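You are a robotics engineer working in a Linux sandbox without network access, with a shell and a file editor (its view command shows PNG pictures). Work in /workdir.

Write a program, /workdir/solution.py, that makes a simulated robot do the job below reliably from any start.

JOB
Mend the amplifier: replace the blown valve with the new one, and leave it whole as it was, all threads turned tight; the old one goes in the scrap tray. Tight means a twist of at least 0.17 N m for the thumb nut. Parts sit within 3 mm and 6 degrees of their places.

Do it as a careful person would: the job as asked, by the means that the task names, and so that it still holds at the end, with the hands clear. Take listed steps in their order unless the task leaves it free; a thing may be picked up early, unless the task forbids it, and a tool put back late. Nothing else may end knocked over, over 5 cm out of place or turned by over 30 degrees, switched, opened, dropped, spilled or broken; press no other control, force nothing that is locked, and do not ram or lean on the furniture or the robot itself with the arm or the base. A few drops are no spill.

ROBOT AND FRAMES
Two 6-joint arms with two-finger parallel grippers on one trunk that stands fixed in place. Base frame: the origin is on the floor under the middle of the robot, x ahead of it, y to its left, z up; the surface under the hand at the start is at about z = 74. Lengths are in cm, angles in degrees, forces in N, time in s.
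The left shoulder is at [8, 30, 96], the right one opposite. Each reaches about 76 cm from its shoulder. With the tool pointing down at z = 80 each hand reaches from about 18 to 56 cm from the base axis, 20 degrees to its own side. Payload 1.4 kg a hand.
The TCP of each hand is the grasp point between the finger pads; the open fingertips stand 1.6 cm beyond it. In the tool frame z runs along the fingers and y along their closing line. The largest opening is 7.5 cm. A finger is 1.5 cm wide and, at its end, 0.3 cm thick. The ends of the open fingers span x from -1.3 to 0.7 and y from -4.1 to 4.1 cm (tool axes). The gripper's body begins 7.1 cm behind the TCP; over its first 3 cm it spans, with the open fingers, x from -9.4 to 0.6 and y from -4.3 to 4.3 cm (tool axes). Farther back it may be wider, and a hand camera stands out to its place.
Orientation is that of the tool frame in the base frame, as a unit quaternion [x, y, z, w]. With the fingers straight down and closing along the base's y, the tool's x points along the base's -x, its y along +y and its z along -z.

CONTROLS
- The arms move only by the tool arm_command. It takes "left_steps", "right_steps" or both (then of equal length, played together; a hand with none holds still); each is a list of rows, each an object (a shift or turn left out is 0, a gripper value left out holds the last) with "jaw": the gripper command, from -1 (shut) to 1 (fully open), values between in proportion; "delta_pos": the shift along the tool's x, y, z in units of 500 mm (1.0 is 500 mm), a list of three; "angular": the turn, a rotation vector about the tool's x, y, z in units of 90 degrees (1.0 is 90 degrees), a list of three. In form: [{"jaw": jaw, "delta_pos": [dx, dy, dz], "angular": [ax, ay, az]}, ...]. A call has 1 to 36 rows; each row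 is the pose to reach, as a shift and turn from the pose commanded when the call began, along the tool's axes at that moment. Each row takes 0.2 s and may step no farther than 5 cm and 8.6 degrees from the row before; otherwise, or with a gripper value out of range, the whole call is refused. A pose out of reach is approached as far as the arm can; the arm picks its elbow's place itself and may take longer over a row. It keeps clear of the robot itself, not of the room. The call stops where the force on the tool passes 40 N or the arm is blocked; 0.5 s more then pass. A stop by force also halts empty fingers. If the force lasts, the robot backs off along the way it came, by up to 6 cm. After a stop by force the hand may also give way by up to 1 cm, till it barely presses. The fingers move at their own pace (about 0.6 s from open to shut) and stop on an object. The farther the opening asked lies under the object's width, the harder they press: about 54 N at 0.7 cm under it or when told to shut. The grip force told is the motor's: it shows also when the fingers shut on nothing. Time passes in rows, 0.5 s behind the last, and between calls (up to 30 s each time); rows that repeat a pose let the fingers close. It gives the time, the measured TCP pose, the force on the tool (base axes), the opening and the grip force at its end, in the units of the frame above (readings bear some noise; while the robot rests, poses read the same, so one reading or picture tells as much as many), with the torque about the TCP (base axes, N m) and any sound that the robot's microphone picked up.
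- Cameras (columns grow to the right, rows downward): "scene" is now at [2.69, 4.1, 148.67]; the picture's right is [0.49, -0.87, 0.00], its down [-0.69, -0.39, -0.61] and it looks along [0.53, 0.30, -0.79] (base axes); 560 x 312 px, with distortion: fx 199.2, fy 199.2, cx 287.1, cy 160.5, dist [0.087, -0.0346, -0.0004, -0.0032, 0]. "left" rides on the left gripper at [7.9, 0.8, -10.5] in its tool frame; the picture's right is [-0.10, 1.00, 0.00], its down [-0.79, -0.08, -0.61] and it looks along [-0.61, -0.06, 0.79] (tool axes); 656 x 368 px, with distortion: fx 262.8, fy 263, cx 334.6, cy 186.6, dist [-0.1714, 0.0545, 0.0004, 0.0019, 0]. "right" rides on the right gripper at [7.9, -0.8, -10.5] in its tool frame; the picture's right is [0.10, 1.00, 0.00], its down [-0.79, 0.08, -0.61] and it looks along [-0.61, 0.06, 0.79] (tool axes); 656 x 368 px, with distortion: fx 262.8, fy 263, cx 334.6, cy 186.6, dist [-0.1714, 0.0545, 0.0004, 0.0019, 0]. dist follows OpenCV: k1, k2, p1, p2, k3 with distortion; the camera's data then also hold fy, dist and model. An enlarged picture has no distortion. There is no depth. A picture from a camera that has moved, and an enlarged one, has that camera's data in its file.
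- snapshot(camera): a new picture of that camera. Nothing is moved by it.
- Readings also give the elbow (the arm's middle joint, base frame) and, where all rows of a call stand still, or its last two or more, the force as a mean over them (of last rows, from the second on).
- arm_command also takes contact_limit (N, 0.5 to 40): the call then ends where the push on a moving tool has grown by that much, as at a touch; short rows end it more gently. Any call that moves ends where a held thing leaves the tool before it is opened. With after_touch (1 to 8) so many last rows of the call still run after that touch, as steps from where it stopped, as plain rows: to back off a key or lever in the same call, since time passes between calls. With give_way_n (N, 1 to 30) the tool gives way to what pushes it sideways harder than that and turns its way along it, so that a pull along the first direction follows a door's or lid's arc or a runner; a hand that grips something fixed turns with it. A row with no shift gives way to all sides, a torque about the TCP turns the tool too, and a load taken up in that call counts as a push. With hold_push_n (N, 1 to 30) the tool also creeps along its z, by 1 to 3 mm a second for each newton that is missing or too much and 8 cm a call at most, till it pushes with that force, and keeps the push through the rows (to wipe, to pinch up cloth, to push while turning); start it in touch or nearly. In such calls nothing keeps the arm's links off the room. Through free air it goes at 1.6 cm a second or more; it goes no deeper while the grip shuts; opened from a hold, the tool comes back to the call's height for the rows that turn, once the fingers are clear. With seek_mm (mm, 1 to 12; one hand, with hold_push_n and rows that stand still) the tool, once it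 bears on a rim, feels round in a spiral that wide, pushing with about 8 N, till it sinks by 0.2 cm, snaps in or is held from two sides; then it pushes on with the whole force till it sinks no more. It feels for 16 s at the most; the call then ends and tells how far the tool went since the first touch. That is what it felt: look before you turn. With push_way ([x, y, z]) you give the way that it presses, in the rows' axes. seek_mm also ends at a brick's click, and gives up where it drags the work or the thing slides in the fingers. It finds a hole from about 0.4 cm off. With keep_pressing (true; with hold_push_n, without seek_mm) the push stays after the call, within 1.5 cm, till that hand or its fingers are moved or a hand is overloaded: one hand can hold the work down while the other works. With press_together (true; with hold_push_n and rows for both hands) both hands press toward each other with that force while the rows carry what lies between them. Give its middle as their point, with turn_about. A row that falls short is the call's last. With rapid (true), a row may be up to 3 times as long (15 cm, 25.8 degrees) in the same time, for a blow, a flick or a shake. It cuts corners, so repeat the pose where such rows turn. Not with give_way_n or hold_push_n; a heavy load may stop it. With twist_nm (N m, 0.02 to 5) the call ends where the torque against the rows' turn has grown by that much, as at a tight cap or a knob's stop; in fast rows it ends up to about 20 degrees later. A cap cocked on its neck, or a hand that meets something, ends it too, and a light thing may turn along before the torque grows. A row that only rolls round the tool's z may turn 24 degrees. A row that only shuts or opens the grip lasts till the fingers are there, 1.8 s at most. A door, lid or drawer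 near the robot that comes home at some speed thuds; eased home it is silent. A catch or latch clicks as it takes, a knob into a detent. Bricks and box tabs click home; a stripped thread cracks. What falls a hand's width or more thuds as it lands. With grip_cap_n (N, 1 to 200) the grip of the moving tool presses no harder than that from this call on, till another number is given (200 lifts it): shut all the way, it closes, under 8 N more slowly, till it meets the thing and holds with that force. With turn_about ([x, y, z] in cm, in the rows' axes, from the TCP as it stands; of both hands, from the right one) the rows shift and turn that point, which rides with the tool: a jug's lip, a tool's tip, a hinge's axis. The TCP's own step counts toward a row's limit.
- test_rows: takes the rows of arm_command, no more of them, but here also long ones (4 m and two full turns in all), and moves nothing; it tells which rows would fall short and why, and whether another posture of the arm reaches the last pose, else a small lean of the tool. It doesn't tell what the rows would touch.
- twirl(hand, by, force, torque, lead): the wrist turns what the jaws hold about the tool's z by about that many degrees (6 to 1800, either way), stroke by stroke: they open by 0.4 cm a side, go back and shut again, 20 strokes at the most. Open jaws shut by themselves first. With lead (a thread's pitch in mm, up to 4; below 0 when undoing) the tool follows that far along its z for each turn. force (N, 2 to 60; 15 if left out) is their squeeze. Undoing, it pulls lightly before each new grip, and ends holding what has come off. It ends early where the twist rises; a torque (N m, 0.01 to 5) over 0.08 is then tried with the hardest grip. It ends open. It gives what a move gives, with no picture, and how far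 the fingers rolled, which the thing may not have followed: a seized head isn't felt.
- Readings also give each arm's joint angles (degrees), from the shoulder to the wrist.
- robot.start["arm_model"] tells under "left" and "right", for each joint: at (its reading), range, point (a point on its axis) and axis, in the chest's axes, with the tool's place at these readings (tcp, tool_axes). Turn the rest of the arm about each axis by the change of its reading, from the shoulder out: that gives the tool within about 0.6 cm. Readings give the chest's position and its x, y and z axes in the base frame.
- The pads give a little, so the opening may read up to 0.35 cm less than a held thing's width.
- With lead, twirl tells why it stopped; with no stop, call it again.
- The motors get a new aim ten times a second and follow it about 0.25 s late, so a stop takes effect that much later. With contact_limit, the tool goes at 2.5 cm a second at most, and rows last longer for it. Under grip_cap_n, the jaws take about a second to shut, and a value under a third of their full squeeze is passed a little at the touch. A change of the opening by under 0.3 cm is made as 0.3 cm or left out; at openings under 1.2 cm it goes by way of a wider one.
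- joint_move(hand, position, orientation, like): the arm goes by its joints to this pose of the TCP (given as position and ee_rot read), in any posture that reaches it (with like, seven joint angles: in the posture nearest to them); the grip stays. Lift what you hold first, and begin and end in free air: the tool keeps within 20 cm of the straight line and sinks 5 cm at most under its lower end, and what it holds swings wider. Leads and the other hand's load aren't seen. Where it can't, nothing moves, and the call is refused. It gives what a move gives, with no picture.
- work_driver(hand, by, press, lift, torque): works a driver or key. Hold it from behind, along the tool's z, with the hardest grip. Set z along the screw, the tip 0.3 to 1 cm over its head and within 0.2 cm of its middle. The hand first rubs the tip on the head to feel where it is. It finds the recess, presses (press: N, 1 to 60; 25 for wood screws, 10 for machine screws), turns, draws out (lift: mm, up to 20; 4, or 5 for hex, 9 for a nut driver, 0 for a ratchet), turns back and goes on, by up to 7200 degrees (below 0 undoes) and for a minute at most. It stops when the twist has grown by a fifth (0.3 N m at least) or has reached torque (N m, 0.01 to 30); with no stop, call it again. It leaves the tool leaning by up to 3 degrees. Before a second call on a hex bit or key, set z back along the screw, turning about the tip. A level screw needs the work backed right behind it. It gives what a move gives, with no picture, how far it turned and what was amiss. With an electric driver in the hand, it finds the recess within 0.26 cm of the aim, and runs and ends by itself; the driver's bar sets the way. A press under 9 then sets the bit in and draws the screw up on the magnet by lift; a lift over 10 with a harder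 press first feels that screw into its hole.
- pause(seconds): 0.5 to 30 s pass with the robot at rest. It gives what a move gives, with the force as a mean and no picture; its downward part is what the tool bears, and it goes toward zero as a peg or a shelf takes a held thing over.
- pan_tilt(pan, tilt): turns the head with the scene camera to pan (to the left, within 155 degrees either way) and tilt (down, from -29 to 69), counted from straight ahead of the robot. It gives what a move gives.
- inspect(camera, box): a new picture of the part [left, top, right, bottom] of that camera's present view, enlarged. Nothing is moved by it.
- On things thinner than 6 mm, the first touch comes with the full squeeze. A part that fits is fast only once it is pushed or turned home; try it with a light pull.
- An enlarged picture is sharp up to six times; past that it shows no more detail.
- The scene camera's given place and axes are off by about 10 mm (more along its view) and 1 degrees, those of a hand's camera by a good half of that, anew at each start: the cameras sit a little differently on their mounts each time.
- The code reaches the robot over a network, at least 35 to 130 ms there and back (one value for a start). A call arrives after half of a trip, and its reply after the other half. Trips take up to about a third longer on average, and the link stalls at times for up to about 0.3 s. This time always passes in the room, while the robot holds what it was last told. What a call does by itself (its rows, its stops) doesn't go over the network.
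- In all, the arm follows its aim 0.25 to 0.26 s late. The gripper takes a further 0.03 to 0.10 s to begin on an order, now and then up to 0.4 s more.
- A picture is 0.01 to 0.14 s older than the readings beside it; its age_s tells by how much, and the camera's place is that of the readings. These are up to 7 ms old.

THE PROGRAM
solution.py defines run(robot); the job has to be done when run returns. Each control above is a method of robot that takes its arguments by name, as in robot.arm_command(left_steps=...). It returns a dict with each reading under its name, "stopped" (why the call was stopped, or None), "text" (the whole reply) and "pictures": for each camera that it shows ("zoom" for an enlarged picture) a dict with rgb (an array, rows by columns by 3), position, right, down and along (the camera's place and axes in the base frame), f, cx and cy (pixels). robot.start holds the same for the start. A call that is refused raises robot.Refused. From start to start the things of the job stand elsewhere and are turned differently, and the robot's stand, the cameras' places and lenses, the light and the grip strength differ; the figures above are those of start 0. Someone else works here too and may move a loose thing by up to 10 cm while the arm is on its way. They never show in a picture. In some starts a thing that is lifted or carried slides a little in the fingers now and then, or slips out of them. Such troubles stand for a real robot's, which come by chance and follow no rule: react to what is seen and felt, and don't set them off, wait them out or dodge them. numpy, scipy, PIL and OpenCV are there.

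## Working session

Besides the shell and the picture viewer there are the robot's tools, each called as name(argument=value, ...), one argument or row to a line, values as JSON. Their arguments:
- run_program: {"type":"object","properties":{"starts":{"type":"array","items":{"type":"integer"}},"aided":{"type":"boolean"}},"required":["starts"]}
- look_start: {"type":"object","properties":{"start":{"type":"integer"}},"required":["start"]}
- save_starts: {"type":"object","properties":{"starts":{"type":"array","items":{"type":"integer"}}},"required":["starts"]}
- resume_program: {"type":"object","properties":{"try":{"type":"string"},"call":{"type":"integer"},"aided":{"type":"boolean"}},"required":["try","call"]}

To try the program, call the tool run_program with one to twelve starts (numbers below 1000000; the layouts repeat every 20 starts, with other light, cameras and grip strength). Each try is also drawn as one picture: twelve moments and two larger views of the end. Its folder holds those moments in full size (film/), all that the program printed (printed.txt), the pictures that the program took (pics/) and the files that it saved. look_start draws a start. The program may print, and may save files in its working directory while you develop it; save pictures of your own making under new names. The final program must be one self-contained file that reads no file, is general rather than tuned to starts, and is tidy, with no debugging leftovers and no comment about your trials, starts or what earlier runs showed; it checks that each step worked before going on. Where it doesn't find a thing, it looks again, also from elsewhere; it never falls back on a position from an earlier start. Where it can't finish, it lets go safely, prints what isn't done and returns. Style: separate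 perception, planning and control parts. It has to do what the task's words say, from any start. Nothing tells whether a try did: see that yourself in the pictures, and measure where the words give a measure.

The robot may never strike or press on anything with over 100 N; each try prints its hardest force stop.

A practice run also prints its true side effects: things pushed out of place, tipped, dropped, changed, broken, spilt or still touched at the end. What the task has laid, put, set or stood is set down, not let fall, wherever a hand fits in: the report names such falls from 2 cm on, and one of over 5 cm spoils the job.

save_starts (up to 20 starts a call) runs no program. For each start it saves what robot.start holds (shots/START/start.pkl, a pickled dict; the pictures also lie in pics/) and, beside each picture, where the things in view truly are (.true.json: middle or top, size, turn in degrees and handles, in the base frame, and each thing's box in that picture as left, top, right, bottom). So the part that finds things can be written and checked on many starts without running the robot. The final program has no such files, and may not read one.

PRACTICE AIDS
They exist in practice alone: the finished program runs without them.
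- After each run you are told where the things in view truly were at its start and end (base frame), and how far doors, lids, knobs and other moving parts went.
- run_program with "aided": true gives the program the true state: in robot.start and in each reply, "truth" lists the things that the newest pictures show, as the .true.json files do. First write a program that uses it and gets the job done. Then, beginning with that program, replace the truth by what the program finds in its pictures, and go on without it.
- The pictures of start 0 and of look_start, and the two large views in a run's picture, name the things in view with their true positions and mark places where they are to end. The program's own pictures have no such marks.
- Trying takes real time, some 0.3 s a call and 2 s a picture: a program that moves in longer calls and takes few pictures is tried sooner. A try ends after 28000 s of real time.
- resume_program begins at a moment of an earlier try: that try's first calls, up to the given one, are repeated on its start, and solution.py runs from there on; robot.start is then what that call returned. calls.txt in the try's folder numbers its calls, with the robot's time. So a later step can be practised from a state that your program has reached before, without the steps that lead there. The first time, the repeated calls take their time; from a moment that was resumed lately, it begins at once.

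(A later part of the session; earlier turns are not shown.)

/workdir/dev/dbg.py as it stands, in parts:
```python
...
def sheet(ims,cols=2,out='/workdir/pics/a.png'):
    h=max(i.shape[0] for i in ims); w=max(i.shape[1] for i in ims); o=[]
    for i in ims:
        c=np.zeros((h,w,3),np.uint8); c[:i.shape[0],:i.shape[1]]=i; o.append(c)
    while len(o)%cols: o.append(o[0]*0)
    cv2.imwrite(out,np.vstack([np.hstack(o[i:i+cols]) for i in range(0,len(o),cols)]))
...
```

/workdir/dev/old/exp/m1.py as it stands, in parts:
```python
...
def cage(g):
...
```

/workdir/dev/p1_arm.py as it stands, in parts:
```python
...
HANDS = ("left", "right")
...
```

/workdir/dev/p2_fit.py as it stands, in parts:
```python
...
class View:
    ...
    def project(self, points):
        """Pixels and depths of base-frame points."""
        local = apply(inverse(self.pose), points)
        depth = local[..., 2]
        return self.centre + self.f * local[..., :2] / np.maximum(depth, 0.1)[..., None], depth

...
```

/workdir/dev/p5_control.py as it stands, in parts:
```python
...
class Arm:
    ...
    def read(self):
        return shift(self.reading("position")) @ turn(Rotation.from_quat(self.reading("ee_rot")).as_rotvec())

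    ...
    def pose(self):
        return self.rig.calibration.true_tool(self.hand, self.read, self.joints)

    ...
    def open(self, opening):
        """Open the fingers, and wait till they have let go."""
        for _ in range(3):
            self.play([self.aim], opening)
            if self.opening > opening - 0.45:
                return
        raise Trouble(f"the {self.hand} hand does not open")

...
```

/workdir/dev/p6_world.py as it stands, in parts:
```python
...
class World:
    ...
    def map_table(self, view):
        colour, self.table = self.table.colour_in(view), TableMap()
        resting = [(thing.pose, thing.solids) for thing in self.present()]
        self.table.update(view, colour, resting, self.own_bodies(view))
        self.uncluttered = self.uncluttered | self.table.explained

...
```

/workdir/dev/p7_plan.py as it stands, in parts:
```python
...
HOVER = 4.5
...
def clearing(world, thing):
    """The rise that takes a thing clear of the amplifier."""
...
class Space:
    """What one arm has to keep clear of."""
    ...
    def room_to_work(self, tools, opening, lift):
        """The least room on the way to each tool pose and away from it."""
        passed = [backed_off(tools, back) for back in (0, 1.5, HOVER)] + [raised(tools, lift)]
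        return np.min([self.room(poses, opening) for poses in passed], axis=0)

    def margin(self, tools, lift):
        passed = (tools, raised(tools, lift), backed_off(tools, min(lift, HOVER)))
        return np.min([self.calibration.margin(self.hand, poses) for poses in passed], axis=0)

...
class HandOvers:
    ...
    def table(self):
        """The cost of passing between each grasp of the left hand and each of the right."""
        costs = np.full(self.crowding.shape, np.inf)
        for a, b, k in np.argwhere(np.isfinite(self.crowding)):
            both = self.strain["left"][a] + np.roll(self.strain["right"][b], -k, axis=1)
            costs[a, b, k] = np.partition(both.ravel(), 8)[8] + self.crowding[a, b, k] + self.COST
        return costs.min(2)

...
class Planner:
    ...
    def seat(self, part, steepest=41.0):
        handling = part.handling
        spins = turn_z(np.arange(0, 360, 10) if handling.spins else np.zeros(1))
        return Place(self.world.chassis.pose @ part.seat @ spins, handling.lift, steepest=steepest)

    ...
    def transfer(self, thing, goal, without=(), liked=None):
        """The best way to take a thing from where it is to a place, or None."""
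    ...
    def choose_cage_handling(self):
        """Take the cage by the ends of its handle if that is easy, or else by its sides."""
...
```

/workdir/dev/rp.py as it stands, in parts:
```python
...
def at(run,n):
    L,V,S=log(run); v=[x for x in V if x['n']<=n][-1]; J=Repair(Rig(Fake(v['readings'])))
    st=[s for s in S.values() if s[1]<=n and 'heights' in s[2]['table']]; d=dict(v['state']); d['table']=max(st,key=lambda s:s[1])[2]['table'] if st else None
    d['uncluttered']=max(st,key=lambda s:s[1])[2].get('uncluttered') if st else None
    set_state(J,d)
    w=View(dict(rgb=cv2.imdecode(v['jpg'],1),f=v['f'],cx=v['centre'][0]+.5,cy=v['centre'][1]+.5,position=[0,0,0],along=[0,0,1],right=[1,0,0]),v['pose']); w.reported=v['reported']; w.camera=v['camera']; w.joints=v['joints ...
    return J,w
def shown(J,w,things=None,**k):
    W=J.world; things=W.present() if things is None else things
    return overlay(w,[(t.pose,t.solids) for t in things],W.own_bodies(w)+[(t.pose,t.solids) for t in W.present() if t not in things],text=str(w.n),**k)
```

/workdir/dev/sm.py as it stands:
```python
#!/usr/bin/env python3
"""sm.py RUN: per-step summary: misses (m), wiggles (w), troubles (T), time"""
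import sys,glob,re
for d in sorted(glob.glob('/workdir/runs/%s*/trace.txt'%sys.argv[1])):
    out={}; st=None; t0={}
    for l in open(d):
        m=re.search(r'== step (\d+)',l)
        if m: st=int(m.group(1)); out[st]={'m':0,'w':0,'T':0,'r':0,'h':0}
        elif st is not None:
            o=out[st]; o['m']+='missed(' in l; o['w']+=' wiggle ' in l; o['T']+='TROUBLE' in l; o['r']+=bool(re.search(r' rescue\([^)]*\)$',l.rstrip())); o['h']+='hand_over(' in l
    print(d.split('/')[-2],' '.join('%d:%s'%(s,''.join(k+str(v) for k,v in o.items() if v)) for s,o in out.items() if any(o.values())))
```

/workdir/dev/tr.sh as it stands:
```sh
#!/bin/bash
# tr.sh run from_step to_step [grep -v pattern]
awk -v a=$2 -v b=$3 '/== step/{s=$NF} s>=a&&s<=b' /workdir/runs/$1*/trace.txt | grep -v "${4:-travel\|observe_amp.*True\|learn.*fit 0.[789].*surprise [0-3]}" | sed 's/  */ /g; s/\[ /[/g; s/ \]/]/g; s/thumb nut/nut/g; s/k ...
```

run_program(
  starts=[121,125,120,122,123,124,126,127,128,129],
  aided=true,
)

```text
start 121: the program ran to its end; ended at 767 s after 531 calls; force stops 0; side effects: none; picture: runs/038_start121/film.png
truly, at the start (base frame, cm): valve amplifier middle [44.7, 15.1, 82.6], turned -63.0 degrees; guard cage middle [41.3, 13.3, 85.7], turned -63.0 degrees; new valve middle [80.1, -17.9, 75.6], turned -71.0 degrees; valve shield middle [41.3, 13.3, 83.8], turned -63.0 degrees; thumb nut middle [38.2, 19.4, 90.6], turned -63.0 degrees; thumb nut middle [44.4, 7.3, 90.6], turned -63.0 degrees; scrap tray top [63.5, -9.3, 74.4], turned -41.0 degrees; scrap tray middle [63.5, -9.3, 75.5], turned 139.0 degrees; leaflet middle [78.1, 28.1, 87.3], turned -52.0 degrees
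truly, at the end (base frame, cm): valve amplifier middle [44.7, 15.1, 82.6], turned -63.0 degrees; keeper bar middle [41.3, 13.3, 88.6], turned -63.0 degrees; guard cage middle [50.6, 41.5, 80.3], turned -133.0 degrees; new valve middle [41.3, 13.3, 83.5], turned -155.0 degrees; valve shield middle [41.3, 13.3, 83.8], turned -63.0 degrees; thumb nut middle [26.3, 15.5, 74.6], turned -164.0 degrees; thumb nut middle [30.5, 9.6, 74.6], turned -128.0 degrees; blown valve middle [64.1, -9.4, 76.0], turned -133.0 degrees; scrap tray top [63.6, -9.4, 74.4], turned -41.0 degrees
While fitting the guard cage: the left arm was stopped (stopped in row 2 (left hand): the held thing left the tool; the commanded pose is now the measured one).
While fitting the guard cage: found no way to get at the guard cage.
While fitting the guard cage: found no way to get at the guard cage.
While fitting the guard cage: found no way to get at the guard cage.
While fitting the guard cage: found no way to get at the guard cage.
While fitting the guard cage: found no way to get at the guard cage.
undone: ['fitting the guard cage', 'tightening a thumb nut', 'tightening a thumb nut', 'checking the amplifier'] time 767.2

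start 125: the program ran to its end; ended at 991 s after 616 calls; force stops 0; side effects: none; picture: runs/038_start125/film.png
truly, at the start (base frame, cm): valve amplifier middle [47.5, 12.4, 82.6], turned -94.0 degrees; guard cage middle [43.7, 12.7, 85.7], turned -94.0 degrees; new valve middle [70.9, 3.0, 75.5], turned 70.0 degrees; valve shield middle [43.7, 12.7, 83.8], turned -94.0 degrees; thumb nut middle [44.2, 19.5, 90.6], turned -94.0 degrees; thumb nut middle [43.2, 5.9, 90.6], turned -94.0 degrees; scrap tray top [64.1, -13.5, 74.4], turned 124.0 degrees; scrap tray middle [64.1, -13.5, 75.5], turned -56.0 degrees; leaflet middle [74.5, 28.3, 87.3], turned -57.0 degrees; valve stand middle [72.1, -6.0, 74.9], turned -45.0 degrees; transistor middle [81.1, -32.0, 74.7], turned -45.0 degrees
truly, at the end (base frame, cm): valve amplifier middle [47.5, 12.4, 82.6], turned -94.0 degrees; guard cage middle [43.8, 12.8, 85.7], turned -94.0 degrees; valve shield middle [43.7, 12.7, 83.8], turned -95.0 degrees; thumb nut middle [44.2, 19.5, 90.6], turned -111.0 degrees; thumb nut middle [43.2, 5.9, 90.6], turned 130.0 degrees; blown valve middle [64.3, -12.9, 75.9], turned 73.0 degrees; scrap tray top [64.1, -13.5, 74.4], turned 124.0 degrees
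undone: [] time 990.9

start 120: the program ran to its end; ended at 1177 s after 740 calls; force stops 0; side effects: none; picture: runs/038_start120/film.png
truly, at the start (base frame, cm): valve amplifier middle [47.5, 13.7, 82.6], turned -83.0 degrees; guard cage middle [43.8, 13.2, 85.7], turned -83.0 degrees; new valve middle [65.1, 4.6, 75.5], turned -152.0 degrees; valve shield middle [43.7, 13.2, 83.8], turned -83.0 degrees; thumb nut middle [43.0, 20.0, 90.6], turned -83.0 degrees; thumb nut middle [44.5, 6.5, 90.6], turned -83.0 degrees; scrap tray top [50.8, -8.6, 74.4], turned -76.0 degrees; transistor middle [49.7, -35.0, 74.7], turned -90.0 degrees; transistor middle [43.7, -41.2, 74.7], turned -90.0 degrees; yellow potentiometer middle [49.7, -41.2, 75.7], turned -90.0 degrees; white jack socket middle [55.7, -34.8, 74.7], turned -90.0 degrees; pedal battery middle [42.7, -48.2, 74.8], turned -90.0 degrees; black jack socket middle [61.7, -35.2, 74.7], turned -90.0 degrees; circuit board middle [54.2, -48.2, 75.6], turned -90.0 degrees; parts rest middle [54.2, -48.2, 74.6], turned -90.0 degrees; scrap tray middle [50.8, -8.6, 75.5], turned 104.0 degrees
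truly, at the end (base frame, cm): valve amplifier middle [47.5, 13.7, 82.6], turned -83.0 degrees; guard cage middle [43.8, 13.2, 85.7], turned -83.0 degrees; valve shield middle [43.7, 13.3, 83.8], turned -84.0 degrees; thumb nut middle [43.0, 20.0, 90.6], turned 151.0 degrees; thumb nut middle [44.5, 6.5, 90.6], turned -82.0 degrees; blown valve middle [50.0, -8.6, 75.9], turned -170.0 degrees; scrap tray top [50.8, -8.6, 74.4], turned -76.0 degrees; pedal battery middle [42.7, -48.2, 74.8], turned -90.0 degrees; transistor middle [43.7, -41.2, 74.7], turned -90.0 degrees; yellow potentiometer middle [49.7, -41.2, 75.7], turned -90.0 degrees; circuit board middle [54.2, -48.2, 75.6], turned -90.0 degrees; pedal base middle [54.2, -59.0, 75.0], turned -90.0 degrees; parts rest middle [54.2, -48.2, 74.6], turned -90.0 degrees; transistor middle [49.7, -35.0, 74.7], turned -90.0 degrees; pedal cover middle [54.2, -69.8, 75.5], turned -90.0 degrees; blue potentiometer middle [55.7, -41.2, 75.7], turned -90.0 degrees
undone: [] time 1176.3

start 122: the program ran to its end; ended at 1160 s after 816 calls; force stops 0; side effects: none; picture: runs/038_start122/film.png
truly, at the start (base frame, cm): valve amplifier middle [50.6, 18.9, 82.6], turned -100.0 degrees; guard cage middle [46.8, 19.6, 85.7], turned -100.0 degrees; new valve middle [63.1, -8.2, 75.5], turned -149.0 degrees; valve shield middle [46.8, 19.6, 83.8], turned -100.0 degrees; thumb nut middle [48.0, 26.3, 90.6], turned -100.0 degrees; thumb nut middle [45.6, 12.9, 90.6], turned -100.0 degrees; scrap tray top [42.7, -10.8, 74.4], turned 90.0 degrees; transistor middle [44.7, -35.0, 74.7], turned -90.0 degrees; transistor middle [38.7, -41.2, 74.7], turned -90.0 degrees; white jack socket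 middle [50.7, -34.8, 74.7], turned -90.0 degrees; yellow potentiometer middle [44.7, -41.2, 75.7], turned -90.0 degrees; blue potentiometer middle [50.7, -41.2, 75.7], turned -90.0 degrees; black jack socket middle [56.7, -35.2, 74.7], turned -90.0 degrees; pedal battery middle [37.7, -48.2, 74.8], turned -90.0 degrees; scrap tray middle [42.7, -10.8, 75.5], turned -90.0 degrees; circuit board middle [49.2, -48.2, 75.6], turned -90.0 degrees
truly, at the end (base frame, cm): valve amplifier middle [50.6, 18.9, 82.6], turned -100.0 degrees; guard cage middle [46.9, 19.5, 85.7], turned -100.0 degrees; valve shield middle [46.8, 19.6, 83.8], turned -106.0 degrees; thumb nut middle [48.0, 26.3, 90.6], turned -175.0 degrees; thumb nut middle [45.6, 12.9, 90.6], turned -154.0 degrees; blown valve middle [41.8, -10.6, 76.0], turned 177.0 degrees; scrap tray top [42.7, -10.8, 74.4], turned 90.0 degrees; pedal battery middle [37.7, -48.2, 74.8], turned -90.0 degrees; yellow potentiometer middle [44.7, -41.2, 75.7], turned -90.0 degrees; circuit board middle [49.2, -48.2, 75.6], turned -90.0 degrees; pedal base middle [49.2, -59.0, 75.0], turned -90.0 degrees; parts rest middle [49.2, -48.2, 74.6], turned -90.0 degrees; pedal cover middle [49.2, -69.8, 75.5], turned -90.0 degrees; blue potentiometer middle [50.7, -41.2, 75.7], turned -90.0 degrees; white jack socket middle [50.7, -34.8, 74.7], turned -90.0 degrees; red potentiometer middle [56.7, -41.2, 75.7], turned -90.0 degrees
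While taking off the valve shield: the left arm was stopped (stopped in row 3 (left hand): the held thing left the tool; the commanded pose is now the measured one).
While taking off the valve shield: the left arm was stopped (stopped in row 1 (left hand): the held thing left the tool; the commanded pose is now the measured one).
While tightening a thumb nut: the left arm was stopped (stopped in row 4 (left hand): the held thing left the tool; the commanded pose is now the measured one).
undone: [] time 1160.2

start 123: the program ran to its end; ended at 962 s after 623 calls; force stops 0; side effects: none; picture: runs/038_start123/film.png
truly, at the start (base frame, cm): valve amplifier middle [41.4, 11.6, 82.6], turned -74.0 degrees; guard cage middle [37.7, 10.6, 85.7], turned -74.0 degrees; new valve middle [64.3, -11.8, 75.5], turned 54.0 degrees; valve shield middle [37.7, 10.6, 83.8], turned -74.0 degrees; thumb nut middle [35.9, 17.1, 90.6], turned -74.0 degrees; thumb nut middle [39.6, 4.0, 90.6], turned -74.0 degrees; scrap tray top [37.7, -15.8, 74.4], turned 90.0 degrees; transistor middle [39.7, -40.0, 74.7], turned -90.0 degrees; white jack socket middle [45.7, -39.8, 74.7], turned -90.0 degrees; scrap tray middle [37.7, -15.8, 75.5], turned -90.0 degrees; black jack socket middle [51.7, -40.2, 74.7], turned -90.0 degrees; yellow potentiometer middle [39.7, -46.2, 75.7], turned -90.0 degrees; blue potentiometer middle [45.7, -46.2, 75.7], turned -90.0 degrees; transistor middle [33.7, -46.2, 74.7], turned -90.0 degrees; valve stand middle [51.7, -15.2, 74.9], turned -90.0 degrees; red potentiometer middle [51.7, -46.2, 75.7], turned -90.0 degrees
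truly, at the end (base frame, cm): valve amplifier middle [41.4, 11.6, 82.6], turned -74.0 degrees; guard cage middle [37.8, 10.7, 85.7], turned -74.0 degrees; new valve middle [37.7, 10.6, 83.5], turned -137.0 degrees; valve shield middle [37.7, 10.6, 83.8], turned -74.0 degrees; thumb nut middle [35.9, 17.1, 90.6], turned -120.0 degrees; thumb nut middle [39.6, 4.0, 90.6], turned -164.0 degrees; blown valve middle [37.8, -15.4, 76.0], turned -176.0 degrees; scrap tray top [37.7, -15.8, 74.4], turned 90.0 degrees; pedal battery middle [32.7, -53.2, 74.8], turned -90.0 degrees; transistor middle [33.7, -46.2, 74.7], turned -90.0 degrees; yellow potentiometer middle [39.7, -46.2, 75.7], turned -90.0 degrees; circuit board middle [44.2, -53.2, 75.6], turned -90.0 degrees; parts rest middle [44.2, -53.2, 74.6], turned -90.0 degrees; transistor middle [39.7, -40.0, 74.7], turned -90.0 degrees; pedal base middle [44.2, -64.0, 75.0], turned -90.0 degrees; blue potentiometer middle [45.7, -46.2, 75.7], turned -90.0 degrees
undone: [] time 961.2

start 124: the program ran to its end; ended at 852 s after 605 calls; force stops 0; side effects: none; picture: runs/038_start124/film.png
truly, at the start (base frame, cm): valve amplifier middle [47.0, -12.7, 82.6], turned -173.0 degrees; guard cage middle [46.6, -9.0, 85.7], turned -173.0 degrees; new valve middle [42.4, -36.1, 75.6], turned -168.0 degrees; valve shield middle [46.6, -9.0, 83.8], turned -173.0 degrees; thumb nut middle [53.4, -8.2, 90.6], turned -173.0 degrees; thumb nut middle [39.8, -9.7, 90.6], turned -173.0 degrees; scrap tray top [22.6, -30.8, 74.4], turned 45.0 degrees; valve stand middle [32.9, -40.2, 74.9], turned -135.0 degrees; scrap tray middle [22.6, -30.8, 75.5], turned -135.0 degrees; leaflet middle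 [67.1, -39.8, 87.3], turned -142.0 degrees; white jack socket middle [11.2, -53.4, 74.7], turned -135.0 degrees; black jack socket middle [15.2, -57.9, 74.7], turned -135.0 degrees
truly, at the end (base frame, cm): valve amplifier middle [47.0, -12.7, 82.6], turned -173.0 degrees; keeper bar middle [46.7, -9.0, 88.6], turned -174.0 degrees; guard cage middle [47.6, 6.4, 80.3], turned -137.0 degrees; valve shield middle [46.6, -9.0, 83.8], turned -173.0 degrees; thumb nut middle [28.6, -17.9, 74.6], turned -96.0 degrees; thumb nut middle [35.1, -27.8, 74.6], turned -150.0 degrees; blown valve middle [22.1, -30.9, 76.0], turned 12.0 degrees; scrap tray top [22.6, -30.8, 74.4], turned 45.0 degrees; black jack socket middle [15.2, -57.9, 74.7], turned -135.0 degrees; valve stand middle [32.9, -40.2, 74.9], turned -135.0 degrees; foot switch middle [8.3, -69.4, 76.0], turned -135.0 degrees; yellow potentiometer middle [2.5, -53.7, 75.7], turned -135.0 degrees; circuit board middle [0.7, -61.8, 75.6], turned -135.0 degrees; parts rest middle [0.7, -61.8, 74.6], turned -135.0 degrees; scrap tray middle [22.6, -30.8, 75.5], turned -135.0 degrees; leaflet middle [13.1, -89.5, 87.3], turned -135.0 degrees
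While fitting the guard cage: the guard cage sticks.
While fitting the guard cage: the guard cage sticks.
While fitting the guard cage: the guard cage sticks.
While fitting the guard cage: the guard cage sticks.
While fitting the guard cage: the guard cage sticks.
While fitting the guard cage: the guard cage sticks.
undone: ['fitting the guard cage', 'tightening a thumb nut', 'tightening a thumb nut', 'checking the amplifier'] time 852.1

start 126: the program ran to its end; ended at 988 s after 608 calls; force stops 0; side effects: none; picture: runs/038_start126/film.png
truly, at the start (base frame, cm): valve amplifier middle [46.1, 17.4, 82.6], turned -100.0 degrees; guard cage middle [42.4, 18.0, 85.7], turned -100.0 degrees; new valve middle [50.1, -14.4, 75.5], turned 80.0 degrees; valve shield middle [42.4, 18.0, 83.8], turned -100.0 degrees; thumb nut middle [43.5, 24.7, 90.6], turned -100.0 degrees; thumb nut middle [41.2, 11.3, 90.6], turned -100.0 degrees; scrap tray top [43.1, -5.1, 74.4], turned 7.0 degrees; transistor middle [44.7, -40.0, 74.7], turned -90.0 degrees; white jack socket middle [50.7, -39.8, 74.7], turned -90.0 degrees; transistor middle [38.7, -46.2, 74.7], turned -90.0 degrees; yellow potentiometer middle [44.7, -46.2, 75.7], turned -90.0 degrees; blue potentiometer middle [50.7, -46.2, 75.7], turned -90.0 degrees; valve stand middle [56.9, -15.2, 74.9], turned -90.0 degrees; pedal battery middle [37.7, -53.2, 74.8], turned -90.0 degrees; red potentiometer middle [56.7, -46.2, 75.7], turned -90.0 degrees; circuit board middle [49.2, -53.2, 75.6], turned -90.0 degrees
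truly, at the end (base frame, cm): valve amplifier middle [46.1, 17.4, 82.6], turned -100.0 degrees; guard cage middle [42.5, 17.9, 85.7], turned -100.0 degrees; new valve middle [42.4, 18.0, 83.5], turned -90.0 degrees; valve shield middle [42.4, 18.0, 83.8], turned -100.0 degrees; thumb nut middle [43.5, 24.7, 90.6], turned -125.0 degrees; thumb nut middle [41.2, 11.3, 90.6], turned -157.0 degrees; blown valve middle [43.5, -5.1, 76.0], turned 109.0 degrees; scrap tray top [43.1, -5.1, 74.4], turned 7.0 degrees; pedal battery middle [37.7, -53.2, 74.8], turned -90.0 degrees; transistor middle [38.7, -46.2, 74.7], turned -90.0 degrees; yellow potentiometer middle [44.7, -46.2, 75.7], turned -90.0 degrees; circuit board middle [49.2, -53.2, 75.6], turned -90.0 degrees; transistor middle [44.7, -40.0, 74.7], turned -90.0 degrees; parts rest middle [49.2, -53.2, 74.6], turned -90.0 degrees; pedal base middle [49.2, -64.0, 75.0], turned -90.0 degrees; blue potentiometer middle [50.7, -46.2, 75.7], turned -90.0 degrees
undone: [] time 987.8

start 127: the program ran to its end; ended at 1086 s after 721 calls; force stops 0; side effects: none; picture: runs/038_start127/film.png
truly, at the start (base frame, cm): valve amplifier middle [52.9, 12.4, 82.6], turned -82.0 degrees; guard cage middle [49.1, 11.9, 85.7], turned -82.0 degrees; new valve middle [61.8, -6.6, 75.6], turned 150.0 degrees; valve shield middle [49.1, 11.9, 83.8], turned -82.0 degrees; thumb nut middle [48.2, 18.7, 90.6], turned -82.0 degrees; thumb nut middle [50.0, 5.2, 90.6], turned -82.0 degrees; scrap tray top [42.2, -19.9, 74.4], turned -72.0 degrees; scrap tray middle [42.2, -19.9, 75.5], turned 108.0 degrees; valve stand middle [56.7, -25.2, 74.9], turned -90.0 degrees; transistor middle [44.7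, -50.0, 74.7], turned -90.0 degrees; white jack socket middle [50.7, -49.8, 74.7], turned -90.0 degrees; black jack socket middle [56.7, -50.2, 74.7], turned -90.0 degrees; transistor middle [38.7, -56.2, 74.7], turned -90.0 degrees; yellow potentiometer middle [44.7, -56.2, 75.7], turned -90.0 degrees; blue potentiometer middle [50.7, -56.2, 75.7], turned -90.0 degrees; red potentiometer middle [56.7, -56.2, 75.7], turned -90.0 degrees
truly, at the end (base frame, cm): valve amplifier middle [52.9, 12.4, 82.6], turned -82.0 degrees; guard cage middle [49.2, 11.8, 85.7], turned -82.0 degrees; new valve middle [49.1, 11.9, 83.5], turned 23.0 degrees; valve shield middle [49.1, 11.9, 83.8], turned -82.0 degrees; thumb nut middle [48.2, 18.7, 90.6], turned -147.0 degrees; thumb nut middle [50.1, 5.2, 90.6], turned -112.0 degrees; blown valve middle [42.4, -20.0, 75.9], turned 9.0 degrees; scrap tray top [42.2, -19.9, 74.4], turned -72.0 degrees; transistor middle [38.7, -56.2, 74.7], turned -90.0 degrees; pedal battery middle [37.7, -63.2, 74.8], turned -90.0 degrees; yellow potentiometer middle [44.7, -56.2, 75.7], turned -90.0 degrees; transistor middle [44.7, -50.0, 74.7], turned -90.0 degrees; circuit board middle [49.2, -63.2, 75.6], turned -90.0 degrees; blue potentiometer middle [50.7, -56.2, 75.7], turned -90.0 degrees; white jack socket middle [50.7, -49.8, 74.7], turned -90.0 degrees; parts rest middle [49.2, -63.2, 74.6], turned -90.0 degrees
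undone: [] time 1085.5

start 128: the program ran to its end; ended at 994 s after 621 calls; force stops 0; side effects: none; picture: runs/038_start128/film.png
truly, at the start (base frame, cm): valve amplifier middle [48.5, 28.4, 82.6], turned -79.0 degrees; guard cage middle [44.8, 27.7, 85.7], turned -79.0 degrees; new valve middle [62.8, 9.4, 75.6], turned -177.0 degrees; valve shield middle [44.8, 27.7, 83.8], turned -79.0 degrees; thumb nut middle [46.0, 21.0, 90.6], turned -79.0 degrees; scrap tray top [47.7, -5.8, 74.4], turned 90.0 degrees; transistor middle [43.7, -36.2, 74.7], turned -90.0 degrees; transistor middle [49.7, -30.0, 74.7], turned -90.0 degrees; yellow potentiometer middle [49.7, -36.2, 75.7], turned -90.0 degrees; pedal battery middle [42.7, -43.2, 74.8], turned -90.0 degrees; white jack socket middle [55.7, -29.8, 74.7], turned -90.0 degrees; blue potentiometer middle [55.7, -36.2, 75.7], turned -90.0 degrees; circuit board middle [54.2, -43.2, 75.6], turned -90.0 degrees; parts rest middle [54.2, -43.2, 74.6], turned -90.0 degrees; black jack socket middle [61.7, -30.2, 74.7], turned -90.0 degrees; red potentiometer middle [61.7, -36.2, 75.7], turned -90.0 degrees
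truly, at the end (base frame, cm): valve amplifier middle [48.5, 28.4, 82.6], turned -79.0 degrees; guard cage middle [44.9, 27.7, 85.7], turned -79.0 degrees; valve shield middle [44.8, 27.7, 83.8], turned -80.0 degrees; thumb nut middle [43.5, 34.3, 90.6], turned -148.0 degrees; thumb nut middle [46.0, 21.0, 90.6], turned 163.0 degrees; blown valve middle [48.2, -6.6, 76.0], turned -57.0 degrees; scrap tray top [47.7, -5.8, 74.4], turned 90.0 degrees; pedal battery middle [42.7, -43.2, 74.8], turned -90.0 degrees; pedal base middle [54.2, -54.0, 75.0], turned -90.0 degrees; pedal cover middle [54.2, -64.8, 75.5], turned -90.0 degrees; yellow potentiometer middle [49.7, -36.2, 75.7], turned -90.0 degrees; circuit board middle [54.2, -43.2, 75.6], turned -90.0 degrees; parts rest middle [54.2, -43.2, 74.6], turned -90.0 degrees
undone: [] time 993.1

start 129: the program ran to its end; ended at 619 s after 433 calls; force stops 0; side effects: none; picture: runs/038_start129/film.png
truly, at the start (base frame, cm): valve amplifier middle [47.7, 10.3, 82.6], turned -74.0 degrees; guard cage middle [44.0, 9.2, 85.7], turned -74.0 degrees; new valve middle [69.3, 15.0, 75.5], turned -141.0 degrees; valve shield middle [44.0, 9.2, 83.8], turned -74.0 degrees; thumb nut middle [42.1, 15.7, 90.6], turned -74.0 degrees; thumb nut middle [45.9, 2.7, 90.6], turned -74.0 degrees; scrap tray top [62.6, -9.3, 74.4], turned 135.0 degrees; scrap tray middle [62.6, -9.3, 75.5], turned -45.0 degrees; leaflet middle [73.8, 31.5, 87.3], turned -43.0 degrees; transistor middle [81.2, -33.6, 74.7], turned -45.0 degrees; transistor middle [81.1, -25.0, 74.7], turned -45.0 degrees
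truly, at the end (base frame, cm): valve amplifier middle [47.7, 10.3, 82.6], turned -74.0 degrees; keeper bar middle [32.6, 2.4, 74.4], turned -45.0 degrees; guard cage middle [32.6, 27.5, 80.3], turned -136.0 degrees; new valve middle [44.0, 9.2, 83.5], turned -150.0 degrees; valve shield middle [44.0, 9.2, 83.8], turned -73.0 degrees; thumb nut middle [45.7, 29.5, 74.6], turned -151.0 degrees; thumb nut middle [30.8, 14.7, 74.6], turned 176.0 degrees; blown valve middle [62.6, -8.8, 75.9], turned 85.0 degrees; scrap tray top [62.6, -9.3, 74.4], turned 135.0 degrees
While fitting the keeper bar: the keeper bar is not where it was.
While fitting the keeper bar: found no way to get at the keeper bar.
While fitting the keeper bar: found no way to get at the keeper bar.
While fitting the keeper bar: found no way to get at the keeper bar.
While fitting the keeper bar: found no way to get at the keeper bar.
While fitting the keeper bar: found no way to get at the keeper bar.
undone: ['fitting the keeper bar', 'fitting the guard cage', 'tightening a thumb nut', 'tightening a thumb nut', 'checking the amplifier'] time 618.7
```

```bash
cd /workdir/dev; ./sm.py 038; grep -h raise_clear ../runs/038*/trace.txt | awk '{$1="";$2="";print}' | grep cage | head -30; echo; W=190 ./tr.sh 038_start124 10 10 'learn|observe|travel' | head -16; echo; W=190 ./tr.sh 038_start121 10 10 'learn|observe|travel' | head -40; echo;  W=190 ./tr.sh 038_start129 9 9 'learn|observe' | head -40
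```

```text
038_start120 6:h1 7:m1r1 9:w1 10:w1
038_start121 6:h1 7:r5h1 9:m1w2 10:T6r5
038_start122 5:T2 6:h1 7:m2h2 9:m2w3 10:w1 11:T1r1 12:m1
038_start123 7:m1h1 9:w2 10:w1
038_start124 7:m1h1 9:w1 10:T6r5
038_start125 7:r1h1 9:w2 10:w1
038_start126 7:h1 9:m8w6 10:w1
038_start127 6:h1 7:h1 9:w2 10:w1 11:m1
038_start128 7:h2 9:m6w5 10:w1
038_start129 9:T6r5
  raise_clear guard cage 13.5 lags [0.76 0.67 0.81 0.67 0.55]
  raise_clear guard cage 4.5 lags [0.89 0.98]
  raise_clear guard cage 13.5 lags [0.99 1.04 0.97 0.65 0.55]
  raise_clear guard cage 4.5 lags [1.21]
  raise_clear guard cage 13.5 lags [1.03 1.01 0.96 0.78 0.69]
  raise_clear guard cage 4.5 lags [0.69 0.73]
  raise_clear guard cage 13.5 lags [0.83 1.02 1.04 0.87 0.76]
  raise_clear guard cage 4.5 lags [0.7 0.71]
  raise_clear guard cage 13.5 lags [1.29 1.37 1.44 1.45 0.94]
  raise_clear guard cage 4.5 lags [ 1.97 2.02 -0.13 0.04 0.58]
  raise_clear guard cage 4.5 lags [ 1.89 2.21 -0.07 -0.03 0.6 ]
  raise_clear guard cage 4.5 lags [ 1.97 2.23 -0.07 -0.03 0.62]
  raise_clear guard cage 4.5 lags [ 1.98 2.14 -0.06 -0.03 0.59]
  raise_clear guard cage 4.5 lags [ 1.91 2.09 -0.09 -0.05 0.47]
  raise_clear guard cage 4.5 lags [ 2.03 -0.06 0.02 0.47]
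  raise_clear guard cage 13.5 lags [0.99 0.97 1.02 0.73 0.55]
  raise_clear guard cage 4.5 lags [0.67 0.74]
  raise_clear guard cage 13.5 lags [0.86 0.91 0.75 0.73 0.63]
  raise_clear guard cage 4.5 lags [0.74 0.66]
  raise_clear guard cage 13.5 lags [1.27 1.32 1.24 0.75 0.86]
  raise_clear guard cage 4.5 lags [1.12 1.12]
  raise_clear guard cage 13.5 lags [0.91 0.85 1.14 0.78 0.69]
  raise_clear guard cage 4.5 lags [0.85 1.1 ]
  raise_clear guard cage 13.5 lags [1.17 1.22 1.19 0.79 0.83]

 436 648.5 == step 10
 436 648.5 fit_part(cage)
 436 648.5 bring(cage, ., r15)
 436 648.5 transfer(cage, .) -> r15 cost -1.5 
 436 648.5 grasp(cage, r15, @[49.7 9. 74.])
 437 650.9 travel(right, @[49.3 8.4 91.1], 3.75) -> None 
 438 650.9 fit_resting(view438, cage, @[49.7 9. 74.], 0.60, 4) -> fit 0.89/275 
 438 650.9 sight(cage, right) -> cage at [49.65 8.87 80.35] err [0.25 1.77 0.05] tilt 0.5/0 
 441 653.1 fit_resting(view441, cage, @[49.6 8.9 74.1], 0.60, 4) -> fit 0.87/267 
 441 653.1 seems_moved(right, cage) -> False cage at [49.65 8.87 80.35] err [0.25 1.77 0.05] tilt 0.5/0 
 443 655.9 close 200 width 1.37 grip 60.6
 443 655.9 -> True cage at [49.65 8.87 80.35] err [0.25 1.77 0.05] tilt 0.5/0 
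 443 655.9 lift(right, cage)
 449 664.0 release(right, cage) -> cage at [49.32 8.56 80.44] err [0.22 1.66 0.14] tilt 0.6/0 
 449 664.0 !! TROUBLE the cage sticks
 449 664.0 raise_clear cage 4.5 lags [1.97 2.02 -0.13 0.04 0.58]

 465 717.3 == step 10
 465 717.3 fit_part(cage)
 465 717.3 bring(cage, ., l15)
 465 717.3 transfer(cage, .) -> l15 cost -0.9 
 465 717.3 grasp(cage, l15, @[51.7 41.2 74.])
 466 720.8 travel(left, @[51.1 41.7 91.], 7.15) -> None 
 467 720.8 fit_resting(view467, cage, @[51.7 41.2 74.], 0.60, 4) -> fit 0.82/394 
 467 720.8 sight(cage, left) -> cage at [51.59 41.1 80.12] err [1.09 -0.7 -0.18] tilt 0.2/0 
 470 722.8 fit_resting(view470, cage, @[51.6 41.1 73.8], 0.60, 4) -> fit 0.81/539 
 470 722.8 seems_moved(left, cage) -> False cage at [51.59 41.1 80.12] err [1.09 -0.7 -0.18] tilt 0.2/0 
 473 727.0 close 200 width 4.77 grip 53.7
 473 727.0 -> True cage at [51.59 41.1 80.12] err [1.09 -0.7 -0.18] tilt 0.2/0 
 473 727.0 lift(left, cage)
 475 730.2 !! stopped: stopped in row 2 (left hand): the held thing left the tool; the commanded pose is now the measured one
 475 730.2 !! TROUBLE the left arm was stopped (stopped in row 2 (left hand): the held thing left the tool; the commanded pose is now the measured one)
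 475 730.2 raise_clear cage 4.5 lags [1.21]
 475 730.2 recover(cage)
 475 730.2 back_off()
 479 736.1 travel(left, @[23.2 54.6 102.]) -> None 
 483 738.2 find_on_seat(scene, cage) -> cage at [51.49 41.05 84.18] err [0.89 -0.45 3.88] tilt 0.8/0 
 483 738.2 survey((amplifier), (cage))
 487 739.4 learn scene fit 0.97/451 surprise 0.5
 487 739.4 observe_amplifier(view487) -> True 
 487 739.4 find_on_seat(scene, cage) -> cage at [51.49 41.05 84.18] err [0.89 -0.45 3.88] tilt 0.8/0 
 488 739.4 fit_resting(view488, cage, @[51.8 40.6 74.], 0.80, 8) -> fit 0.95/252 
 488 739.4 find_near(scene, cage, @[52.5 41.3 74.]) -> cage at [51.58 40.73 80.44] err [0.98 -0.77 0.14] tilt 0.4/0 
 488 739.4 find_in(view486, cage) -> cage at [51.58 40.73 80.44] err [0.98 -0.77 0.14] tilt 0.4/0 cpu 2.9
 491 743.7 fit_part(cage)
 491 743.7 bring(cage, ., l15)
 491 743.7 transfer(cage, .) -> None 
 491 743.7 rescue(cage)
 491 743.7 rescue(cage) -> None 
 491 743.7 !! TROUBLE found no way to get at the cage
 491 743.7 recover(cage)
 491 743.7 back_off()
 493 746.2 survey((amplifier), ())
 497 747.3 learn scene fit 0.97/450 surprise 0.3
 497 747.3 observe_amplifier(view497) -> True 
 500 748.7 fit_part(cage)
 500 748.7 bring(cage, ., l15)

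 369 570.6 == step 9
 369 570.6 fit_part(bar)
 369 570.6 bring(bar, ., l7)
 369 570.6 transfer(bar, .) -> l7 cost 3.7 
 369 570.6 grasp(bar, l7, @[29.2 9. 74.])
 370 573.7 travel(left, @[29. 9.2 80.2], 3.10) -> None 
 371 573.7 fit_resting(view371, bar, @[29.2 9. 74.], 0.60, 4) -> fit 0.69/138 
 372 573.7 find_on_seat(left, bar) -> bar at [29.22 8.95 74.4] err [-2.78 5.25 0.] tilt 0.0/0 
 373 573.7 find_near(left, bar, @[32.6 3.2 74.]) -> bar at [29.22 8.95 74.4] err [-3.38 6.55 0.] tilt 0.0/0 
 374 573.7 find_near(left, bar, @[46.7 -5. 74.]) -> bar at [29.22 8.95 74.4] err [-3.38 6.55 0.] tilt 0.0/0 
 374 573.7 find_in(view372, bar) -> bar at [29.22 8.95 74.4] err [-3.38 6.55 0.] tilt 0.0/0 cpu 2.2
 374 573.7 sight(bar, left) -> bar at [28.59 8.09 74.44] err [-4.01 5.69 0.04] tilt 0.2/0 cpu 2.3
 376 577.4 fit_resting(view376, bar, @[28.6 8.1 74.], 0.60, 4) -> fit 0.44/87 
 377 577.4 find_on_seat(left, bar) -> bar at [28.59 8.09 74.44] err [-4.01 5.69 0.04] tilt 0.2/0 
 378 577.4 find_near(left, bar, @[32.6 2.1 74.]) -> bar at [28.59 8.09 74.44] err [-4.01 5.69 0.04] tilt 0.2/0 
 379 577.4 find_near(left, bar, @[39. -6.2 74.]) -> bar at [28.59 8.09 74.44] err [-4.01 5.69 0.04] tilt 0.2/0 
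 379 577.4 find_in(view377, bar) -> bar at [28.59 8.09 74.44] err [-4.01 5.69 0.04] tilt 0.2/0 cpu 2.3
 379 577.4 !! TROUBLE the bar is not where it was
 379 577.4 recover(bar)
 379 577.4 back_off()
 381 586.0 travel(left, @[23.2 54.6 102.]) -> None 
 385 588.0 find_on_seat(scene, bar) -> bar at [28.59 8.09 74.44] err [-4.01 5.69 0.04] tilt 0.2/0 
 385 588.0 survey((amplifier), (bar))
 389 589.3 learn scene fit 0.98/477 surprise 1.1
 389 589.3 observe_amplifier(view389) -> True 
 389 589.3 find_on_seat(scene, bar) -> bar at [28.59 8.09 74.44] err [-4.01 5.69 0.04] tilt 0.2/0 
 390 589.3 fit_resting(view390, bar, @[32.2 3.1 74.], 0.80, 8) -> fit 0.99/139 
 390 589.3 find_near(scene, bar, @[32.2 3.1 74.]) -> bar at [32.41 2.77 74.39] err [-0.19 0.37 -0.01] tilt 0.0/0 
 390 589.3 find_in(view388, bar) -> bar at [32.41 2.77 74.39] err [-0.19 0.37 -0.01] tilt 0.0/0 
 393 591.5 fit_part(bar)
 393 591.5 bring(bar, ., l7)
 393 591.5 transfer(bar, .) -> None 
 393 591.5 rescue(bar)
 393 591.5 rescue(bar) -> None 
 393 591.5 !! TROUBLE found no way to get at the bar
 393 591.5 recover(bar)
 393 591.5 back_off()
 395 594.5 survey((amplifier), ())
 399 595.6 learn scene fit 0.97/488 surprise 0.7
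 399 595.6 observe_amplifier(view399) -> True 
```

```bash
cd /workdir/dev; cat > /tmp/t4.py <<'E'
exec(open('/workdir/dev/rp.py').read())
ims=[]
for run,n,name in (('038_start121',490,'cage'),('038_start129',392,'bar')):
    J,w=at(run,n); W=J.world; P=J.planner; t=getattr(W,name)
    W.map_table(w); P.choose_cage_handling()
    print(run,w.n,'handling',W.cage.handling.width,'clearing',clearing(W,t),'transfer',P.transfer(t,P.seat(t)))
    for hand in HANDS:
        sp=Space(W,hand,[t]); tools=t.pose@t.handling.grasps
        print(hand,'margin',sp.margin(tools,HOVER).round(0),'\n room',sp.room_to_work(tools,t.handling.opening,HOVER).round(1))
    im=shown(J,w); px,_=w.project(W.table.points[W.table.heights>0])
    for p in px.astype(int): cv2.circle(im,tuple(p),0,(0,0,255),-1)
    ims.append(im[:,200:900])
sheet(ims,2)
E
OMP_NUM_THREADS=1 python3 /tmp/t4.py
```

```text
038_start121 488 handling 4.8 clearing 4.5 transfer None
left margin [  8.   6.   4.  -1. -17. -29. -34. -40. -36. -28. -21. -17.  -5.   9.  19.  29.] 
 room [ 2.1  1.1  1.4  0.6 -0.5 -1.5 -1.7 -2.6 -1.7 -1.7 -1.7 -1.7 -1.5 -1.2 -1.5 -1. ]
right margin [-189. -185. -181. -176. -172. -168. -164. -160. -156. -160. -163. -168. -172. -177. -182. -188.] 
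 room [ 1.4  0.9  0.3 -0.3 -0.8 -1.3 -1.6 -1.7 -2.2 -2.  -2.1 -1.3 -0.8 -0.2  0.4  1.1]
038_start129 390 handling 4.8 clearing 4.5 transfer None
left margin [ 20.  27.  34.  40.  47.  54.  51.  46.  40.  34.  29.  24. -62. -62. -62. -62. -62. -62. -62. -62. -62. -62. -62. -62.] 
 room [ 0.2  0.3  0.3  0.3  0.1  0.1  0.1  0.1 -0.2  0.1  0.1  0.1  0.1  0.1  0.1  0.2  0.1  0.1  0.2  0.1  0.1  0.1 -0.2  0.1]
right margin [27. 25. 23. 22. 20. 18. 15. 13. 11.  8.  5.  2. 19. 23. 26. 29. 32. 34. 36. 38. 39. 37. 35. 33.] 
 room [-1.3 -0.6  0.3  0.3  0.1  0.1  0.1  0.1 -0.2  0.1  0.1  0.1  0.   0.1  0.1  0.2  0.1  0.1  0.2  0.1  0.1  0.1 -0.2  0.1]
```

View /workdir/pics/a.png

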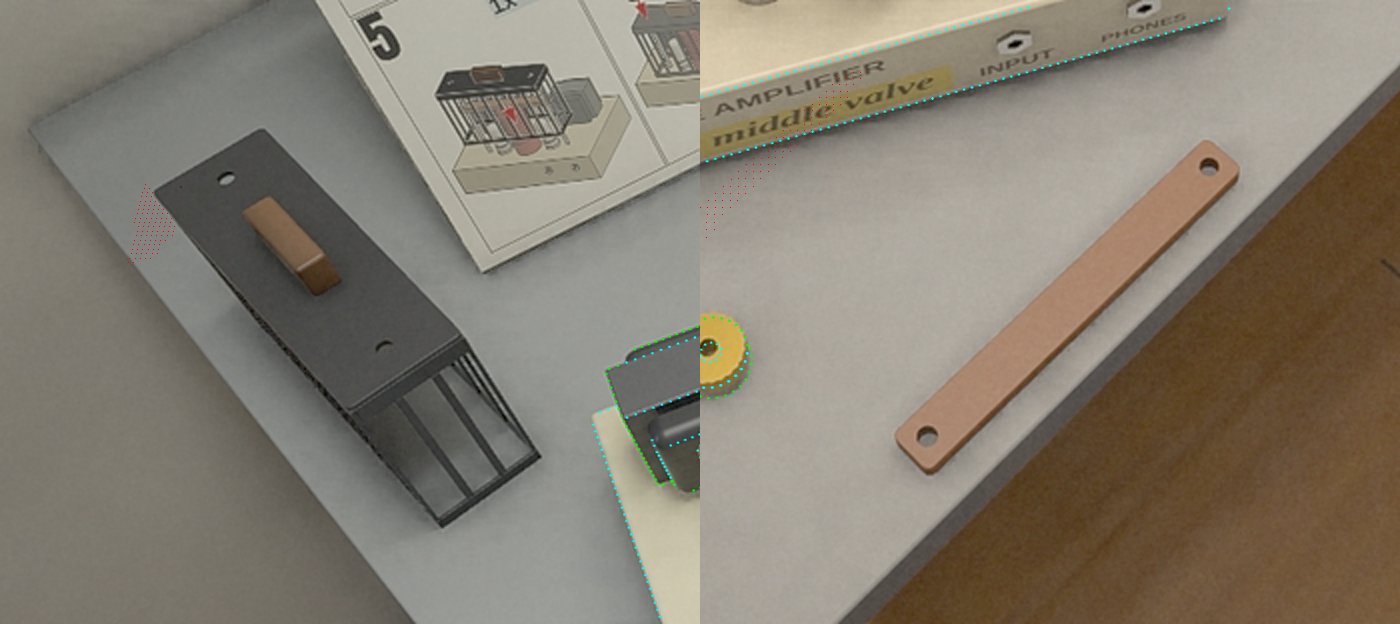

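```bash
cd /workdir/dev; sed -i "s/('038_start121',490,'cage'),('038_start129',392,'bar')/('038_start121',491,'cage'),('038_start129',393,'bar')/; s/im\[:,200:900\]/im[100:600,200:900]/" /tmp/t4.py; OMP_NUM_THREADS=1 python3 /tmp/t4.py
```

```text
038_start121 491 handling 4.8 clearing 4.5 transfer None
left margin [-30. -21. -17.  -5.  10.  21.  31.  40.   7.   5.   3.  -0.  -4. -19. -30. -36.] 
 room [-3.5 -3.5 -3.5 -3.5 -1.8  0.6  2.4  3.8  4.6  2.6  1.1 -0.4 -0.8 -2.8 -3.5 -3.5]
right margin [-150. -153. -156. -160. -164. -169. -174. -180. -183. -178. -173. -168. -164. -160. -156. -153.] 
 room [-3.4 -2.3 -2.1 -2.3 -1.9 -1.7 -0.8  0.1  1.   0.5 -0.2 -0.8 -1.3 -1.7 -1.8 -1.9]
038_start129 393 handling 4.8 clearing 4.5 transfer None
left margin [-60. -60. -60. -60. -60. -60. -60. -60. -61. -61. -61. -61.   5.  14.  22.  30.  38.  46.  54.  62.  57.  51.  45.  40.] 
 room [ 0.6  0.6  0.6  0.5  0.5  0.5  0.4  0.4  0.5  0.5  0.5  0.5 -0.1  0.3  0.6  0.5  0.5  0.5  0.4  0.4  0.5  0.5  0.5  0.5]
right margin [31. 33. 35. 36. 37. 36. 34. 32. 30. 28. 25. 23. 36. 34. 32. 30. 28. 26. 24. 22. 19. 17. 14. 11.] 
 room [ 0.6  0.6  0.6  0.5  0.5  0.5  0.4  0.4  0.5  0.5  0.5 -0.8 -1.3 -1.9 -1.5 -0.3  0.5  0.5  0.4  0.4  0.5  0.5  0.5  0.5]
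```

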